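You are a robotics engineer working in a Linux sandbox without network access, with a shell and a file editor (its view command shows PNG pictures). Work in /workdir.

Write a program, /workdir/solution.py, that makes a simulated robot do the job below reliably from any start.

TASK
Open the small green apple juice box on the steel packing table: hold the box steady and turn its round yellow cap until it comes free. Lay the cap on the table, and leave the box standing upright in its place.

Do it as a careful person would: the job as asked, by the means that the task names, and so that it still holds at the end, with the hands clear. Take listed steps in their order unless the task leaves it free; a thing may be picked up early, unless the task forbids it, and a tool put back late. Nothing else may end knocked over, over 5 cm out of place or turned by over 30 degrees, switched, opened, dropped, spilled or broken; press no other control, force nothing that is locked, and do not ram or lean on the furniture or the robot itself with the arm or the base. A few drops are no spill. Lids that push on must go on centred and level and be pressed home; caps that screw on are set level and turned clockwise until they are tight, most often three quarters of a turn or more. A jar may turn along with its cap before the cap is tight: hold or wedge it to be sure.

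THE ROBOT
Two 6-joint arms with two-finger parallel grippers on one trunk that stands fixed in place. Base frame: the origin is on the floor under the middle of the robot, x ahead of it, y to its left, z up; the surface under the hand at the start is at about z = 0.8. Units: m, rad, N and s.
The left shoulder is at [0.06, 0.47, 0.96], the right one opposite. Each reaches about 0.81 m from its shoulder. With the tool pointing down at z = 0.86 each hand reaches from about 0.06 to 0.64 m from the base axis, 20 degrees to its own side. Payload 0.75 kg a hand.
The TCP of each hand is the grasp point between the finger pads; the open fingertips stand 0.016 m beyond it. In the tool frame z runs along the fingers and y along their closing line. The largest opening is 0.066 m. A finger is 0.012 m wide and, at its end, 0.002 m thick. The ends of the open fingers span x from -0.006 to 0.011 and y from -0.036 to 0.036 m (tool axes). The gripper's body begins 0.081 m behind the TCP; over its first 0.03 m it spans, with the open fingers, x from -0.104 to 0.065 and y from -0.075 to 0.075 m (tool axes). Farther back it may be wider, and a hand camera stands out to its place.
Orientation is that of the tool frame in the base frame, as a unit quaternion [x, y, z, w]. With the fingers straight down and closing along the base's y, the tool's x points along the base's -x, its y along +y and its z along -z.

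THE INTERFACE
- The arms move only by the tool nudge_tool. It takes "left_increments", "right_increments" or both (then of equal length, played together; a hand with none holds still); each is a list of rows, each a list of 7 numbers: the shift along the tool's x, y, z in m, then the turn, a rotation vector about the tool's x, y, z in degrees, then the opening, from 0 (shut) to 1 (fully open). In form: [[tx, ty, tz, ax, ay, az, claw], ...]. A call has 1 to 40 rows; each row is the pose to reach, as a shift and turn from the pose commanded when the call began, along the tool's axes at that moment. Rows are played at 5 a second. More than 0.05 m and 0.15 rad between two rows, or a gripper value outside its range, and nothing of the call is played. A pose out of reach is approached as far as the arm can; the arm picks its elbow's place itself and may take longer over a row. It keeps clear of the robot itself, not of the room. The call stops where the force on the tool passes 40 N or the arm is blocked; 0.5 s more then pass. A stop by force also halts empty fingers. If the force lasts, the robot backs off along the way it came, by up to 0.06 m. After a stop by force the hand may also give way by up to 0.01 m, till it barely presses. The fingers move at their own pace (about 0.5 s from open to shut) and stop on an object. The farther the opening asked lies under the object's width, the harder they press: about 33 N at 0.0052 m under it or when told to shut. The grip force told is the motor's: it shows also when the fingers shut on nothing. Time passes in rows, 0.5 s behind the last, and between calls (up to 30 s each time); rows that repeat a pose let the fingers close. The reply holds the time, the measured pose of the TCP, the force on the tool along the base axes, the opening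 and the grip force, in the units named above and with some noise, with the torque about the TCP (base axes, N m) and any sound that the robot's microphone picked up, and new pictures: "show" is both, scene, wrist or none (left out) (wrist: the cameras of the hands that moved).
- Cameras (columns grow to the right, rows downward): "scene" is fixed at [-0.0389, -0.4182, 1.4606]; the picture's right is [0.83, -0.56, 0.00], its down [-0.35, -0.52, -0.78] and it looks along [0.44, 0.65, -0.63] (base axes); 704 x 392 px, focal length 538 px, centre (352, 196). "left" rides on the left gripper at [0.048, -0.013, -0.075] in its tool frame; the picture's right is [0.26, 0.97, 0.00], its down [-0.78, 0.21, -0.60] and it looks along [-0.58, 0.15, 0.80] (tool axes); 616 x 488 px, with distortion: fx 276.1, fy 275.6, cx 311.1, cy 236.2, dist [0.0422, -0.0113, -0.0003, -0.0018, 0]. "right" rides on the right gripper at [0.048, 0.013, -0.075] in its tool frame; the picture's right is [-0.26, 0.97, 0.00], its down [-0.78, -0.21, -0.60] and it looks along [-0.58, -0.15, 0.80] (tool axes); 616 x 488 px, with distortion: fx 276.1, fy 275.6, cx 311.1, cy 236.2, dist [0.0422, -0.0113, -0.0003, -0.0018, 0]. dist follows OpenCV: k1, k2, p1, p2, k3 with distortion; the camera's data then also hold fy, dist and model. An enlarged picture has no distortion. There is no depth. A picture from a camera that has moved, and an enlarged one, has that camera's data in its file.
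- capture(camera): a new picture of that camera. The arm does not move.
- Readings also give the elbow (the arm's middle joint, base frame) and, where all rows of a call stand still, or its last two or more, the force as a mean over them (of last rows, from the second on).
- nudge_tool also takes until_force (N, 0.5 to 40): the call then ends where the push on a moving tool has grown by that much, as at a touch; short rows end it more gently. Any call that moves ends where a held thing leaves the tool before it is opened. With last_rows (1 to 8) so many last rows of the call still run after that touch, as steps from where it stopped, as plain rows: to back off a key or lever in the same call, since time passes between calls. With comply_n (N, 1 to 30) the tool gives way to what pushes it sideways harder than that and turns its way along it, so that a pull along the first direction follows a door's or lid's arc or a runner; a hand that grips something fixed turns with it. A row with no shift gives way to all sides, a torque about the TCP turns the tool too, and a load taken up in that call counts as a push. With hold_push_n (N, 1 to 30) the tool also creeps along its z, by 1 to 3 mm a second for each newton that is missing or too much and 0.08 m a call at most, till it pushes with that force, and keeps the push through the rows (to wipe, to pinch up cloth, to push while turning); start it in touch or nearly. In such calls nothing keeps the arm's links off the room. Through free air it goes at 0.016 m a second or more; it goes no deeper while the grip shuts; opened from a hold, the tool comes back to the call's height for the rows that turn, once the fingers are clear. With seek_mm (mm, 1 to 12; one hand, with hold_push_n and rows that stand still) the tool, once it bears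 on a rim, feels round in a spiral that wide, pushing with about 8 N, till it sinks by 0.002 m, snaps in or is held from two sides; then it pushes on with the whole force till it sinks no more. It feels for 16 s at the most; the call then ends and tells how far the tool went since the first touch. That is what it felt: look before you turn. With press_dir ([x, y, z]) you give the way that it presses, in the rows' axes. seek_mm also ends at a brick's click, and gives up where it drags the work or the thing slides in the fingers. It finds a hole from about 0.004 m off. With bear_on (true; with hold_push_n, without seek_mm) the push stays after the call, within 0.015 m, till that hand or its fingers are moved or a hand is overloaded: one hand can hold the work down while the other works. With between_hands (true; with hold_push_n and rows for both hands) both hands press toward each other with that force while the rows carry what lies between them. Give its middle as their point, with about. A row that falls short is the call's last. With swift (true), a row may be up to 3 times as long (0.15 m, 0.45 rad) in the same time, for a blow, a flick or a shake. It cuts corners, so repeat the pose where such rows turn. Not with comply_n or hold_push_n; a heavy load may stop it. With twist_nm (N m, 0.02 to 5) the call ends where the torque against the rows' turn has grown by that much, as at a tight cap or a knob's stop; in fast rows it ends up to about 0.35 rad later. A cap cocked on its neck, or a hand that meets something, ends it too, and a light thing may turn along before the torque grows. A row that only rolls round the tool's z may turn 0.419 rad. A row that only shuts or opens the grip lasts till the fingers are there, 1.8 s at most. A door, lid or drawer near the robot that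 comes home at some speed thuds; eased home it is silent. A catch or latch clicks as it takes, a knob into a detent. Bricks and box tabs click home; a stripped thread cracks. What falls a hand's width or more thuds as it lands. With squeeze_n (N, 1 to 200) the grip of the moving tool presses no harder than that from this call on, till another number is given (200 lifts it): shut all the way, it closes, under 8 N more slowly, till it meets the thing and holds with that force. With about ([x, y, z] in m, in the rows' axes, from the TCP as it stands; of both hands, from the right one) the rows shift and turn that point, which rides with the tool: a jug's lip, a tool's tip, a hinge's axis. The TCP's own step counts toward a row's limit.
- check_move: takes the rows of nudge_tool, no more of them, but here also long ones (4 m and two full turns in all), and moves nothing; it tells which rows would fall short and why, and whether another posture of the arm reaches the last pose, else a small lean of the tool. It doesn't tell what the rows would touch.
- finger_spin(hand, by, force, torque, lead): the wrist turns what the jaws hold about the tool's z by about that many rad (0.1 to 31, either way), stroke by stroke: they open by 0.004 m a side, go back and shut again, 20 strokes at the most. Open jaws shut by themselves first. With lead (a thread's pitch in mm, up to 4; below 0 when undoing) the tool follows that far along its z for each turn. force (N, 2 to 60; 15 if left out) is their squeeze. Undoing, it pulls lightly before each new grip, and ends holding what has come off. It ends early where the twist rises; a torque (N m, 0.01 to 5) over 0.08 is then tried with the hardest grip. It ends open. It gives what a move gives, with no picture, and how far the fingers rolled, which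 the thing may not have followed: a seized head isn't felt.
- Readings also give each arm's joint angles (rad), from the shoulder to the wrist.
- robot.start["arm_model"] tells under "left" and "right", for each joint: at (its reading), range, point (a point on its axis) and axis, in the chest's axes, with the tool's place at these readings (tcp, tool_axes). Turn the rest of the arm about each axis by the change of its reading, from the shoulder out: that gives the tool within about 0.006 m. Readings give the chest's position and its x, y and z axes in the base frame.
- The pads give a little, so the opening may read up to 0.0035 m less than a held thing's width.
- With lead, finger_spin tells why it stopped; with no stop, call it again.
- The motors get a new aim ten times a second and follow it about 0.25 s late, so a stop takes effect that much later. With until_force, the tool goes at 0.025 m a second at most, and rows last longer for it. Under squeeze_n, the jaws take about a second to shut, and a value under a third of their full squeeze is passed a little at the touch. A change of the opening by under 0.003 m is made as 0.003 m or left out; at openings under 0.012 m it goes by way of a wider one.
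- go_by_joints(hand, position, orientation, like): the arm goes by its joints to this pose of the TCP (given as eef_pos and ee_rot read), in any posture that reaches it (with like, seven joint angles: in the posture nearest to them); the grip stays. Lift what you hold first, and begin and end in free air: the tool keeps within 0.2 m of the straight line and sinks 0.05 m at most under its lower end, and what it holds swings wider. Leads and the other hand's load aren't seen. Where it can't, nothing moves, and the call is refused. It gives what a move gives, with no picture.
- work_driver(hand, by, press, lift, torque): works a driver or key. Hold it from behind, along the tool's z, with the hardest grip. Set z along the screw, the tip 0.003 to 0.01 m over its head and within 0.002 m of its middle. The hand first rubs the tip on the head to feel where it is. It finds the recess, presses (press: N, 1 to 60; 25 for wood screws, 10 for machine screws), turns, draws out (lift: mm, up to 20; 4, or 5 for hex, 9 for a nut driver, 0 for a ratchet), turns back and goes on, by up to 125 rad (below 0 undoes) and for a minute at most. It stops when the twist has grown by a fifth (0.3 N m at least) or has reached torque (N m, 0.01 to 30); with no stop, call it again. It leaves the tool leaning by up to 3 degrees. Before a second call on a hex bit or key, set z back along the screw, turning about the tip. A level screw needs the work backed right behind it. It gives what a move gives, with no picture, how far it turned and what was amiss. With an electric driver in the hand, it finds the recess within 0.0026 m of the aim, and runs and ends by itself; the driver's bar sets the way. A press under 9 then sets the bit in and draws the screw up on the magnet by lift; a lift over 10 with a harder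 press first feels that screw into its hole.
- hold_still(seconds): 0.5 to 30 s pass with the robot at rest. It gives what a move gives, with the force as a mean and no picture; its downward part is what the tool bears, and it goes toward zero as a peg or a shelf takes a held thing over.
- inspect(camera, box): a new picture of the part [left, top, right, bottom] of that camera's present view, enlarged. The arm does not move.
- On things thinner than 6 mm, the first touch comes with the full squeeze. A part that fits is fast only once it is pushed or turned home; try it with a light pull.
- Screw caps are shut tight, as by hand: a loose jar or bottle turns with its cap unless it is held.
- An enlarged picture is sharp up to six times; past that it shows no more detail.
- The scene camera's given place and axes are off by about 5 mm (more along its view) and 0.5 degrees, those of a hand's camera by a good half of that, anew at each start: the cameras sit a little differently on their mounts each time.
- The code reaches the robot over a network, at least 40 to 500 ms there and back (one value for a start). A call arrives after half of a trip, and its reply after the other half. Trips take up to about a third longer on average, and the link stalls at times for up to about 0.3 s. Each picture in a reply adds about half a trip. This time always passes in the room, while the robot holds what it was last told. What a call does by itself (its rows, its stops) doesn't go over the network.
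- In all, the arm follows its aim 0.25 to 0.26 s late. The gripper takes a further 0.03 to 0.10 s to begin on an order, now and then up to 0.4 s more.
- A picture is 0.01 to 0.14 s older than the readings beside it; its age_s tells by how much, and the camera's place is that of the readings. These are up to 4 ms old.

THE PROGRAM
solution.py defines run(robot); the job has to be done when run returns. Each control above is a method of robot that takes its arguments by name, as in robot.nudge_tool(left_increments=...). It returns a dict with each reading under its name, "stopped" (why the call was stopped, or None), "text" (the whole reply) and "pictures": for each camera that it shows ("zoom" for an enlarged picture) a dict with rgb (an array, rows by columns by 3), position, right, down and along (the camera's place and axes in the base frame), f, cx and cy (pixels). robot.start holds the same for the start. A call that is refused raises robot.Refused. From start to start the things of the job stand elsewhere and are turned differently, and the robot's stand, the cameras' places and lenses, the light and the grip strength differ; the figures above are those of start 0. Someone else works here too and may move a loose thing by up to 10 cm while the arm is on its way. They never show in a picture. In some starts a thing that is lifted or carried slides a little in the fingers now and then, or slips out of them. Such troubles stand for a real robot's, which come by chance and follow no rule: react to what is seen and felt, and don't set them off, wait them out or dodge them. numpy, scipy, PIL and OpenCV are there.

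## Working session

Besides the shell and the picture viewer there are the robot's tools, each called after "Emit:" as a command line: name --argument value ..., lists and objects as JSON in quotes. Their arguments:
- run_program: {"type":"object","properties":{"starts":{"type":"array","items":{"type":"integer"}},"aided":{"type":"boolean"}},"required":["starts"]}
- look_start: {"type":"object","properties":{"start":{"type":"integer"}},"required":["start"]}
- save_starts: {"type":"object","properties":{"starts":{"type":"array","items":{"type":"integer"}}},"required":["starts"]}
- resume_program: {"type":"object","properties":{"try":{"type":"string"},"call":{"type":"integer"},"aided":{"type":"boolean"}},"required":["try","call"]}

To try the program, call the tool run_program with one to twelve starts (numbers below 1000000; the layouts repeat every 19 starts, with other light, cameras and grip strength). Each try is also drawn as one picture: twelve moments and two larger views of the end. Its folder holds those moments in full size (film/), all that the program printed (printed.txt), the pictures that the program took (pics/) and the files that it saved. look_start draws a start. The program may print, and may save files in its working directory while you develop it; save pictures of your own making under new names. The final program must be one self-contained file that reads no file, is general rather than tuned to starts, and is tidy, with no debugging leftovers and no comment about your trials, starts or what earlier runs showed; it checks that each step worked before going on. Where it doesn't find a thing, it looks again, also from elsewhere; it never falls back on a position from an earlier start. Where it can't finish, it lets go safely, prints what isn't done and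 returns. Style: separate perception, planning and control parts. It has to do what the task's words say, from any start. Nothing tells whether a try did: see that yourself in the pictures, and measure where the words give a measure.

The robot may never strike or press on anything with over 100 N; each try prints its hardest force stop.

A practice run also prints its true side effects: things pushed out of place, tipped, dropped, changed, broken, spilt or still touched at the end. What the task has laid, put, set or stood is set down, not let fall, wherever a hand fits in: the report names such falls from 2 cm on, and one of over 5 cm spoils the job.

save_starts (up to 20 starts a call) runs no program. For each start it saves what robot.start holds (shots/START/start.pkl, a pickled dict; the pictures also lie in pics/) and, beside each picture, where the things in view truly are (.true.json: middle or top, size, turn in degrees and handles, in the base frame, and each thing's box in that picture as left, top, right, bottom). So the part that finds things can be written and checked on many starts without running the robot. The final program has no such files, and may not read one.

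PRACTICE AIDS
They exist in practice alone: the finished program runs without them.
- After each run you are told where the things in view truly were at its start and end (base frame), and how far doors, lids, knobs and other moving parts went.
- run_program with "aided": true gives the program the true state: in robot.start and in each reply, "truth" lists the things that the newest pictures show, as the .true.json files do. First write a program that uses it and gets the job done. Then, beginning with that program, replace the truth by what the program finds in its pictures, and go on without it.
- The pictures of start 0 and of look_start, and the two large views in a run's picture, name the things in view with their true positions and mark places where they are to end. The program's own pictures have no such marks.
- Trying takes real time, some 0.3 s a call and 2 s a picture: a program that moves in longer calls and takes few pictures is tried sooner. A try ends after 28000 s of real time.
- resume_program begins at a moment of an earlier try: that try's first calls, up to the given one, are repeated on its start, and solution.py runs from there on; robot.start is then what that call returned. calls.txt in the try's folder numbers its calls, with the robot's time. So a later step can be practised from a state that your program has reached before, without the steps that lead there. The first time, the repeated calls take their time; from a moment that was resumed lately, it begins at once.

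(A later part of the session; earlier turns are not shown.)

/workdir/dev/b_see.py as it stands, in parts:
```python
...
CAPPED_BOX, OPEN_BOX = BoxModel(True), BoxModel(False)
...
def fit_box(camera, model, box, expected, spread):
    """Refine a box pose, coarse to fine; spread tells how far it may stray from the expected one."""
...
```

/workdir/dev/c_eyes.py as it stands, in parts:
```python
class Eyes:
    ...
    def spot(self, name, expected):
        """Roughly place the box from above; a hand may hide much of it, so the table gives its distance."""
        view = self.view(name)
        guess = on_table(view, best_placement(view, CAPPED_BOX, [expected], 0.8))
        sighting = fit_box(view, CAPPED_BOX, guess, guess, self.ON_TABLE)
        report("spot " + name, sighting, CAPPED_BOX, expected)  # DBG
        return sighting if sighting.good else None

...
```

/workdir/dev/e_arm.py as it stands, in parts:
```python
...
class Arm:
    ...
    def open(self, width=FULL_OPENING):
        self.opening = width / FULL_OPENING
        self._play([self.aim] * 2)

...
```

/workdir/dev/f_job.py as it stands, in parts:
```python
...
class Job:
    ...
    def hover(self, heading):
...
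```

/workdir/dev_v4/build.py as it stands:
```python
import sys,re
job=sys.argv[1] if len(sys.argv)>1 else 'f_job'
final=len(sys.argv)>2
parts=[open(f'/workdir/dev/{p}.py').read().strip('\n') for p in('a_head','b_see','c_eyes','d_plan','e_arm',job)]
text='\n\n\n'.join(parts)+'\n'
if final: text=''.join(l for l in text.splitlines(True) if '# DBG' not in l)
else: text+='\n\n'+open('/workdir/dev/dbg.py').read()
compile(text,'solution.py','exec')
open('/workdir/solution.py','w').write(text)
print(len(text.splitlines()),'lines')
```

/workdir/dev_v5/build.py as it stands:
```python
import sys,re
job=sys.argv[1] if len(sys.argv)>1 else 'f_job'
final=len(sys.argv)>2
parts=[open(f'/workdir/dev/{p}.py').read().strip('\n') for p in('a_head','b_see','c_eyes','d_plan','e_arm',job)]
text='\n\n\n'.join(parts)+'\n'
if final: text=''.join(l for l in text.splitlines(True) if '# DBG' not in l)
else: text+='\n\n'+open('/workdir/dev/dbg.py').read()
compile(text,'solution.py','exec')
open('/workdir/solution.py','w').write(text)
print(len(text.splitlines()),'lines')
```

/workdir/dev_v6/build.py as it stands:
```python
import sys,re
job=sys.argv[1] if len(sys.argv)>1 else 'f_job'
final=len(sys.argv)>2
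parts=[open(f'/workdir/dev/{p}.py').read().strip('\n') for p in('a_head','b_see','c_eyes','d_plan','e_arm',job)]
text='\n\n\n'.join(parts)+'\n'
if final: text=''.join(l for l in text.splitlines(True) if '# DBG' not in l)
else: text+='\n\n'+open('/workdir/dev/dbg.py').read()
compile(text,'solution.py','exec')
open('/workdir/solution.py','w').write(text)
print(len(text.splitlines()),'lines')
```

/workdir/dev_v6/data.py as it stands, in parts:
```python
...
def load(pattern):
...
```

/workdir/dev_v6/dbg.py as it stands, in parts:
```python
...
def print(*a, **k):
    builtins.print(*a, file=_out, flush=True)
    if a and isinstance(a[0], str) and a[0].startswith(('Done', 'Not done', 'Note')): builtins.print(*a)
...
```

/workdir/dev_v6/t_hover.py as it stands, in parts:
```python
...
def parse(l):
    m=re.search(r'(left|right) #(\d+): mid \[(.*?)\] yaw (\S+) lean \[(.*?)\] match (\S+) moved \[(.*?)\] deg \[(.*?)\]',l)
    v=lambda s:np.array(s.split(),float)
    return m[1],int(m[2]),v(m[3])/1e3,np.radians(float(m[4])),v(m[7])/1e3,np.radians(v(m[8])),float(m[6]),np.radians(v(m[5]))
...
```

```bash
cd /workdir; python3 - <<'E'
import pickle,numpy as np
R=pickle.load(open('/tmp/hover.pkl','rb'))
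np.set_printoptions(precision=2,suppress=True,linewidth=200)
A=np.array([r[1] for r in R]); print(len(A))
for v in range(A.shape[1]):
    print(v,'xy',np.percentile(np.hypot(A[:,v,0],A[:,v,1]),[50,90,97,100]),'z',np.percentile(A[:,v,2],[0,3,50,97,100]),'match',np.percentile(A[:,v,3],[0,3,10,50]))
E
grep -E 'match' runs/053_start600036/debug.txt runs/053_start600093/debug.txt | cut -c1-220
```

```text
151
0 xy [ 5.5  11.57 17.51 22.81] z [-51.2  -29.65  -3.1    9.4   12.9 ] match [0.75 0.81 0.84 0.92]
1 xy [ 5.8   8.55 10.   14.67] z [-38.25  -7.5   -0.01   4.46   5.97] match [0.78 0.83 0.86 0.92]
2 xy [ 5.61  8.18  9.9  14.69] z [-38.24  -7.49  -0.03   4.38   5.89] match [0.77 0.8  0.84 0.92]
3 xy [ 5.42  8.37  9.76 15.39] z [-37.02  -5.72  -0.22   3.77   5.23] match [0.79 0.83 0.86 0.92]
4 xy [ 5.83  8.6   9.94 14.62] z [-38.25  -7.49   0.03   4.46   5.97] match [0.79 0.84 0.86 0.92]
runs/053_start600036/debug.txt:search scene capped True #2: mid [ 338.2 -137.   880. ] yaw -1.8 lean [-0.   0.1] match 0.94 
runs/053_start600036/debug.txt:search scene capped True #5: mid [331.6 -62.1 879.9] yaw 87.6 lean [-0. -0.] match 0.47 
runs/053_start600036/debug.txt:track left #7: mid [ 331.7 -138.8  916.4] yaw -3.7 lean [5.1 3.5] match 0.92 moved [-6.5 -1.8 36.4] deg [-3.6  5.  -1.7]
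runs/053_start600036/debug.txt:track left #9: mid [ 333.8 -132.1  912.3] yaw -5.3 lean [5.1 2.8] match 0.93 moved [ 2.2  6.7 -4. ] deg [ 0.6 -0.1 -1.6]
runs/053_start600036/debug.txt:track left #11: mid [ 335.1 -128.5  910.1] yaw -7.2 lean [5.3 2.8] match 0.92 moved [ 1.2  3.7 -2.2] deg [-0.2  0.2 -1.9]
runs/053_start600036/debug.txt:spot right #19: mid [ 344.  -139.5  880. ] yaw 3.2 lean [-0.  0.] match 0.96 moved [ 5.9 -2.4 -0. ] deg [-0. -0.  5.]
runs/053_start600036/debug.txt:top right #22: mid [ 344.2 -137.4  874.5] yaw -3.3 lean [-5.2  1.6] match 0.99 moved [ 0.2  2.1 -5.4] deg [-1.3 -5.3 -6.5]
runs/053_start600036/debug.txt:top right #25: mid [ 340.7 -133.   877.2] yaw -2.4 lean [-4.4  0.5] match 1.00 moved [-3.5  4.4  2.6] deg [1.  0.8 1. ]
runs/053_start600036/debug.txt:top right #34: mid [ 341.9 -133.3  877.6] yaw -2.4 lean [-4.6  1.5] match 1.00 moved [0.8 0.4 0.4] deg [0.  0.7 0.9]
runs/053_start600036/debug.txt:top right #44: mid [ 342.7 -133.3  877.4] yaw -2.3 lean [-4.7  2. ] match 1.00 moved [ 0.4  0.  -0.2] deg [-0.5  0.5  1. ]
runs/053_start600036/debug.txt:top right #57: mid [ 344.7 -132.7  878.6] yaw -3.3 lean [-5.5  2.8] match 0.99 moved [1.7 0.3 1.1] deg [-1.1 -0.3 -0.2]
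runs/053_start600036/debug.txt:search scene capped False #82: mid [ 340.1 -139.2  880. ] yaw -2.7 lean [-0.   0.1] match 0.93 
runs/053_start600093/debug.txt:search scene capped True #2: mid [ 334.9 -143.8  880. ] yaw -2.5 lean [-0.   0.1] match 0.94 
runs/053_start600093/debug.txt:search scene capped False #5: mid [ 335.4 -144.6  880. ] yaw 55.3 lean [-0.  0.] match 0.55 
runs/053_start600093/debug.txt:track left #7: mid [ 332.5 -136.5  912.9] yaw -3.4 lean [4.8 3.4] match 0.92 moved [-2.4  7.3 32.9] deg [-3.4  4.8 -0.7]
runs/053_start600093/debug.txt:track left #9: mid [ 337.  -131.5  910.5] yaw -4.4 lean [4.8 2.6] match 0.93 moved [ 4.5  5.  -2.4] deg [ 0.7 -0.1 -1.1]
runs/053_start600093/debug.txt:track left #11: mid [ 336.7 -128.   908. ] yaw -6.9 lean [5.  2.3] match 0.92 moved [-0.4  3.4 -2.5] deg [ 0.   0.1 -2.5]
runs/053_start600093/debug.txt:spot right #20: mid [ 346.6 -141.   880. ] yaw 14.0 lean [0. 0.] match 0.94 moved [11.7  2.8 -0. ] deg [-0.   0.  16.6]
runs/053_start600093/debug.txt:top right #23: mid [ 347.3 -139.1  874.6] yaw -0.1 lean [-3.2  1. ] match 0.99 moved [ 0.7  1.9 -5.4] deg [ -0.6  -3.3 -14.2]
runs/053_start600093/debug.txt:top right #26: mid [ 343.6 -136.   876.4] yaw 1.3 lean [-3.3  0.3] match 0.99 moved [-3.6  3.2  1.8] deg [ 0.6 -0.1  1.4]
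runs/053_start600093/debug.txt:top right #35: mid [ 344.5 -136.   876.9] yaw 1.2 lean [-3.8  0.3] match 0.99 moved [0.9 0.4 0.5] deg [ 0.6 -0.6  1.4]
runs/053_start600093/debug.txt:top right #44: mid [ 345.5 -136.3  877.2] yaw 0.9 lean [-3.8  1.2] match 0.99 moved [1.4 0.1 0.3] deg [-0.3 -0.6  1. ]
runs/053_start600093/debug.txt:top right #57: mid [ 347.5 -138.   877.2] yaw 0.2 lean [-4.6  0.9] match 0.99 moved [ 2.3 -1.8 -0. ] deg [ 0.2 -1.4  0.3]
runs/053_start600093/debug.txt:search scene capped False #82: mid [ 342.3 -149.5  880. ] yaw -1.3 lean [-0.   0.1] match 0.92 
```

View /workdir/runs/053_start600036/sheet.png

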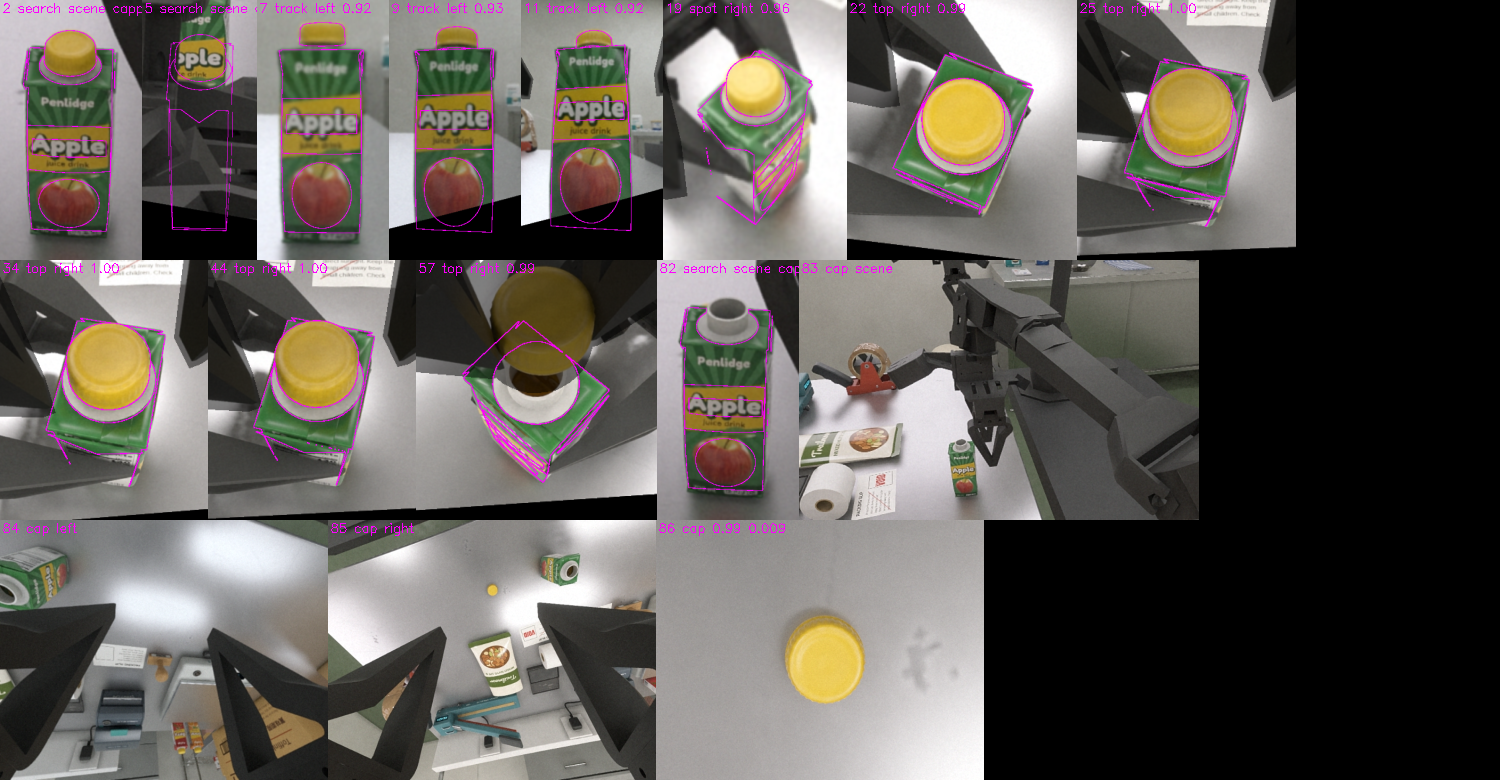

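```bash
cd /workdir; python3 - <<'E'
def sub(f,a,b):
    s=open(f).read(); assert s.count(a)==1,(f,a,s.count(a)); open(f,'w').write(s.replace(a,b))
sub('dev/c_eyes.py','fit_box(view, CAPPED_BOX, guess, guess, self.ON_TABLE)','fit_box(view, CAPPED_BOX, guess, guess, np.r_[self.ON_TABLE[:5], 0.015])')
E
ls -d runs/*250001*; for d in runs/*250001*; do ls $d $d/pics; cat $d/printed.txt; done; cat dev/mont.py
```

```text
runs/022_start250001
runs/023_start250001
runs/037_start250001
runs/022_start250001:
calls.txt
film
film.png
pics
printed.txt
solution.py

runs/022_start250001/pics:
000_left.json
000_left.png
000_right.json
000_right.png
000_scene.json
000_scene.png
001_scene.json
001_scene.png
002_zoom.json
002_zoom.png
004_scene.json
004_scene.png
005_zoom.json
005_zoom.png
007_left.json
007_left.png
009_left.json
009_left.png
011_left.json
011_left.png
019_right.json
019_right.png
022_right.json
022_right.png
025_right.json
025_right.png
027_right.json
027_right.png
041_scene.json
041_scene.png
042_zoom.json
042_zoom.png
044_scene.json
044_scene.png
045_zoom.json
045_zoom.png
047_left.json
047_left.png
049_left.json
049_left.png
052_left.json
052_left.png
059_right.json
059_right.png
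062_right.json
062_right.png
065_right.json
065_right.png
067_right.json
067_right.png
081_scene.json
081_scene.png
082_zoom.json
082_zoom.png
084_scene.json
084_scene.png
085_zoom.json
085_zoom.png
087_left.json
087_left.png
089_left.json
089_left.png
091_left.json
091_left.png
099_right.json
099_right.png
102_right.json
102_right.png
105_right.json
105_right.png
107_right.json
107_right.png
121_scene.json
121_scene.png
122_zoom.json
122_zoom.png
124_scene.json
124_scene.png
125_zoom.json
125_zoom.png
127_left.json
127_left.png
129_left.json
129_left.png
131_left.json
131_left.png
138_right.json
138_right.png
142_right.json
142_right.png
144_right.json
144_right.png
146_right.json
146_right.png
160_scene.json
160_scene.png
161_zoom.json
161_zoom.png
163_scene.json
163_scene.png
164_zoom.json
164_zoom.png
166_left.json
166_left.png
168_left.json
168_left.png
170_left.json
170_left.png
177_right.json
177_right.png
180_right.json
180_right.png
182_right.json
182_right.png
185_right.json
185_right.png
197_scene.json
197_scene.png
198_zoom.json
198_zoom.png
200_scene.json
200_scene.png
201_zoom.json
201_zoom.png
203_left.json
203_left.png
205_left.json
205_left.png
207_left.json
207_left.png
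214_right.json
214_right.png
217_right.json
217_right.png
219_right.json
219_right.png
221_right.json
221_right.png
234_scene.json
234_scene.png
235_zoom.json
235_zoom.png
237_scene.json
237_scene.png
238_zoom.json
238_zoom.png
240_left.json
240_left.png
242_left.json
242_left.png
244_left.json
244_left.png
250_right.json
250_right.png
254_right.json
254_right.png
256_right.json
256_right.png
258_right.json
258_right.png
Not done: opening the box and laying its cap on the table (repeated attempts failed).
runs/023_start250001:
calls.txt
debug.txt
film
film.png
log.pkl
pics
printed.txt
sheet.png
solution.py

runs/023_start250001/pics:
000_left.json
000_left.png
000_right.json
000_right.png
000_scene.json
000_scene.png
001_scene.json
001_scene.png
002_zoom.json
002_zoom.png
004_scene.json
004_scene.png
005_zoom.json
005_zoom.png
007_left.json
007_left.png
009_left.json
009_left.png
011_left.json
011_left.png
018_right.json
018_right.png
022_right.json
022_right.png
025_right.json
025_right.png
027_right.json
027_right.png
041_scene.json
041_scene.png
042_zoom.json
042_zoom.png
044_scene.json
044_scene.png
045_zoom.json
045_zoom.png
047_left.json
047_left.png
049_left.json
049_left.png
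051_left.json
051_left.png
058_right.json
058_right.png
062_right.json
062_right.png
064_right.json
064_right.png
067_right.json
067_right.png
080_scene.json
080_scene.png
081_zoom.json
081_zoom.png
083_scene.json
083_scene.png
084_zoom.json
084_zoom.png
086_left.json
086_left.png
088_left.json
088_left.png
090_left.json
090_left.png
098_right.json
098_right.png
101_right.json
101_right.png
104_right.json
104_right.png
106_right.json
106_right.png
121_scene.json
121_scene.png
122_zoom.json
122_zoom.png
124_scene.json
124_scene.png
125_zoom.json
125_zoom.png
127_left.json
127_left.png
129_left.json
129_left.png
131_left.json
131_left.png
139_right.json
139_right.png
143_right.json
143_right.png
145_right.json
145_right.png
147_right.json
147_right.png
161_scene.json
161_scene.png
162_zoom.json
162_zoom.png
164_scene.json
164_scene.png
165_zoom.json
165_zoom.png
167_left.json
167_left.png
169_left.json
169_left.png
171_left.json
171_left.png
179_right.json
179_right.png
182_right.json
182_right.png
184_right.json
184_right.png
187_right.json
187_right.png
200_scene.json
200_scene.png
201_zoom.json
201_zoom.png
203_scene.json
203_scene.png
204_zoom.json
204_zoom.png
206_left.json
206_left.png
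208_left.json
208_left.png
210_left.json
210_left.png
218_right.json
218_right.png
221_right.json
221_right.png
223_right.json
223_right.png
225_right.json
225_right.png
239_scene.json
239_scene.png
240_zoom.json
240_zoom.png
242_scene.json
242_scene.png
243_zoom.json
243_zoom.png
245_left.json
245_left.png
247_left.json
247_left.png
249_left.json
249_left.png
255_right.json
255_right.png
259_right.json
259_right.png
261_right.json
261_right.png
263_right.json
263_right.png
Not done: opening the box and laying its cap on the table (repeated attempts failed).
runs/037_start250001:
calls.txt
film
film.png
pics
printed.txt
solution.py

runs/037_start250001/pics:
000_left.json
000_left.png
000_right.json
000_right.png
000_scene.json
000_scene.png
001_left.json
001_left.png
002_zoom.json
002_zoom.png
003_right.json
003_right.png
004_zoom.json
004_zoom.png
005_right.json
005_right.png
005_scene.json
005_scene.png
left start 93.25524381697538 capture 104.91398654282875 zoom 123.38388421687603
right start 243.11716587715563 capture 239.53050373465334 zoom 254.74767360371868
{'scene': np.float64(113.34774200873531), 'right': np.float64(239.71512734192038)}
import sys
from PIL import Image, ImageDraw
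def mont(files,out,cols=3,w=616,h=488):
    rows=(len(files)+cols-1)//cols
    m=Image.new('RGB',(cols*w,rows*h))
    for k,f in enumerate(files):
        im=Image.open(f).convert('RGB'); s=min(w/im.width,h/im.height); im=im.resize((int(im.width*s),int(im.height*s)),Image.LANCZOS)
        ImageDraw.Draw(im).text((3,3),'/'.join(f.split('/')[-3::2]),fill=(255,0,255))
        m.paste(im,((k%cols)*w,(k//cols)*h))
    m.save(out)
if __name__=='__main__':
    cols=int(sys.argv[1]); w=int(sys.argv[2]); mont(sys.argv[3:],'/tmp/m.png',cols,w,int(w*488/616))
```

```bash
cd /workdir; d=runs/022_start250001/pics; python3 dev/mont.py 3 500 $d/000_right.png $d/000_left.png $d/011_left.png $d/019_right.png $d/022_right.png $d/027_right.png; python3 - <<'E'
import glob,cv2,numpy as np
R=[]
for f in glob.glob('shots/*/pics/*.png'):
    im=cv2.imread(f); R.append((im.mean(),(im.min(2)>250).mean(),f))
R.sort(reverse=True)
print(len(R))
for r in R[:10]: print(r)
for r in R[-5:]: print(r)
E
```

```text
357
(np.float64(151.9380466698602), np.float64(0.16033505428997233), 'shots/600067/pics/000_left.png')
(np.float64(150.31841856060606), np.float64(0.00503681586270872), 'shots/600008/pics/000_scene.png')
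(np.float64(150.20599363068627), np.float64(0.09450513625718544), 'shots/600035/pics/000_right.png')
(np.float64(149.6226676039734), np.float64(0.06525031887755102), 'shots/600033/pics/000_scene.png')
(np.float64(146.67458666705318), np.float64(0.013168193413729127), 'shots/600055/pics/000_scene.png')
(np.float64(144.82844266968152), np.float64(0.04902017625231911), 'shots/600049/pics/000_scene.png')
(np.float64(144.32296981292518), np.float64(0.013237041975881261), 'shots/600053/pics/000_scene.png')
(np.float64(143.47108859378326), np.float64(0.05550417819885033), 'shots/600090/pics/000_right.png')
(np.float64(143.32316616102477), np.float64(0.06583989780711093), 'shots/600065/pics/000_right.png')
(np.float64(143.31576124768088), np.float64(0.04224765190166976), 'shots/600048/pics/000_scene.png')
(np.float64(94.85145438577815), np.float64(0.0), 'shots/600099/pics/000_left.png')
(np.float64(93.49360185579448), np.float64(0.0), 'shots/600027/pics/000_left.png')
(np.float64(93.4526104871904), np.float64(0.0), 'shots/600061/pics/000_left.png')
(np.float64(92.38851968344156), np.float64(0.0), 'shots/3/pics/000_scene.png')
(np.float64(90.52297676708537), np.float64(0.0), 'shots/600060/pics/000_left.png')
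```

View /tmp/m.png

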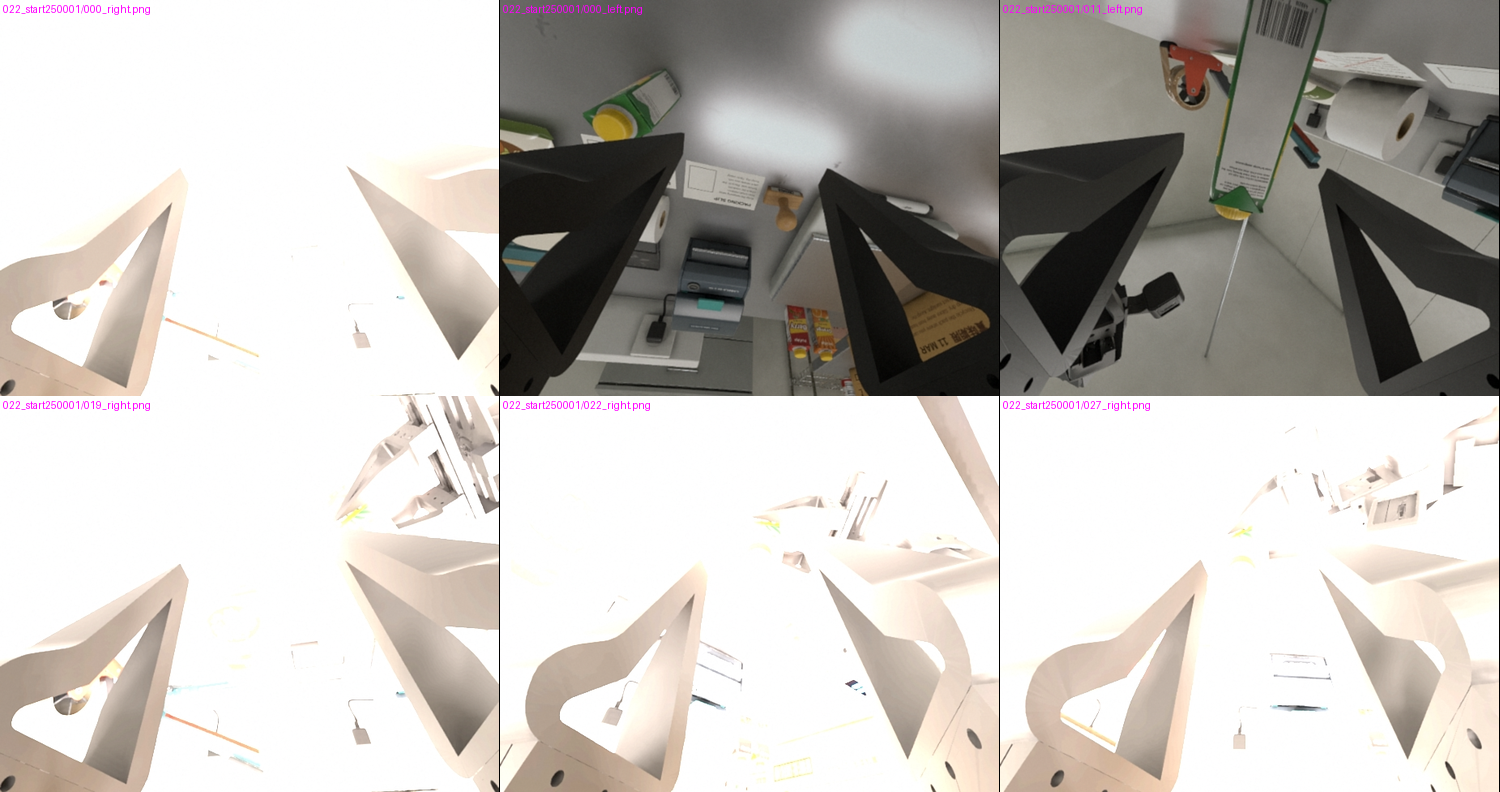

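```bash
cd /workdir; python3 dev/build.py f_job final; cp solution.py dev/sol.py; grep -n -i -E 'DBG|debug|truth|print\(|open\(.*[\x27"]|start[0-9 ]|trial|TODO' solution.py; awk 'length>120{print FILENAME": "FNR}' solution.py; python3 -m pyflakes solution.py 2>&1 | head; python3 - <<'E'
import ast,re,collections
s=open('/workdir/solution.py').read(); t=ast.parse(s)
names=set()
for n in ast.walk(t):
    if isinstance(n,(ast.FunctionDef,ast.ClassDef)): names.add(n.name)
    if isinstance(n,ast.Name) and isinstance(n.ctx,ast.Store): names.add(n.id)
    if isinstance(n,ast.Attribute) and isinstance(n.ctx,ast.Store): names.add(n.attr)
    if isinstance(n,ast.alias): names.add(n.asname or n.name)
print([n for n in names if len(re.findall(r'\b%s\b'%re.escape(n),s))<2])
# unused args / locals per function
for f in ast.walk(t):
    if isinstance(f,ast.FunctionDef):
        loads={n.id for n in ast.walk(f) if isinstance(n,ast.Name) and isinstance(n.ctx,ast.Load)}
        st={n.id for n in ast.walk(f) if isinstance(n,ast.Name) and isinstance(n.ctx,ast.Store)}|{a.arg for a in f.args.args}
        u=st-loads-{'_','self'}
        if u: print(f.name,u)
E
grep -n '#' solution.py | grep -v -- '-----'
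```

```text
1335 lines
503:        trials = error + np.stack(np.meshgrid(line, line, line), -1).reshape(-1, 3)
504:        pixels = camera.project(points - trials[:, None])
509:        error = trials[contrast.argmax()]
1331:        print("Done: the box stands open in its place and its cap lies on the table.")
1335:        print(f"Not done: {job.missing} ({reason}).")
python3.13: No module named pyflakes
['run']
101:# Perception
518:    PURE, PALE = 0.7, 0.35  # Pure yellow leaves out the cap's reflection in the steel; pale takes in glare.
611:# Planning
619:SPARE_REACH = 0.024  # A nearly straight arm is hard to place finely.
620:NEAR_STRIP = np.array([0.31, 0.35, 0.39])  # Distances ahead at which the hands work with ease.
621:LOOKOUTS = (0.20, 75), (0.38, 75), (0.28, 45)  # Distance ahead, and degrees by which the hand faces inward.
798:# Control
859:            # The robot doesn't tell which pose it commanded instead, so a known one is set.
1006:# The job
1046:    # Looking
1082:    # Holding the box
1151:    # Unscrewing
1177:                # A cap that slipped out may just lie on the spout, so it is lifted once more before it is turned.
1240:    # Laying the cap
1307:    # Letting go
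```

```bash
cd /workdir; sed -i 's/\btrials\b/shifts/g' dev/b_see.py; python3 dev/build.py f_job final; cp solution.py dev/sol.py; md5sum solution.py; sed -n 494,511p solution.py
```

```text
1335 lines
00bf335f8c3dca72a1ff4043a33e8b23  solution.py
def mount_error(camera, opening):
    """How far a hand camera (posed in tool axes) sits from its stated place, going by the fingertips."""
    points, directions = fingertip_outline(opening)
    tangents = camera.project(points + 0.01 * directions) - camera.project(points)
    outward = (tangents / np.linalg.norm(tangents, axis=1, keepdims=True))[:, ::-1] * [1, -1]
    light = np.log(blurred(camera.rgb.astype(np.float32).mean(2), 0.8) + 15)
    error = np.zeros(3)
    for span, count, width in ((0.01, 21, 2.5), (0.0015, 11, 1.2), (0.0004, 9, 1.2)):
        line = np.linspace(-span, span, count)
        shifts = error + np.stack(np.meshgrid(line, line, line), -1).reshape(-1, 3)
        pixels = camera.project(points - shifts[:, None])
        outer, inner = (
            map_coordinates(light, (pixels + way * width * outward).T[::-1], order=1, mode="nearest") for way in (1, -1)
        )
        contrast = np.tanh((outer - inner) / 0.6).mean(0)
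        error = shifts[contrast.argmax()]
    return error if contrast.max() > 0.4 else np.zeros(3)
```

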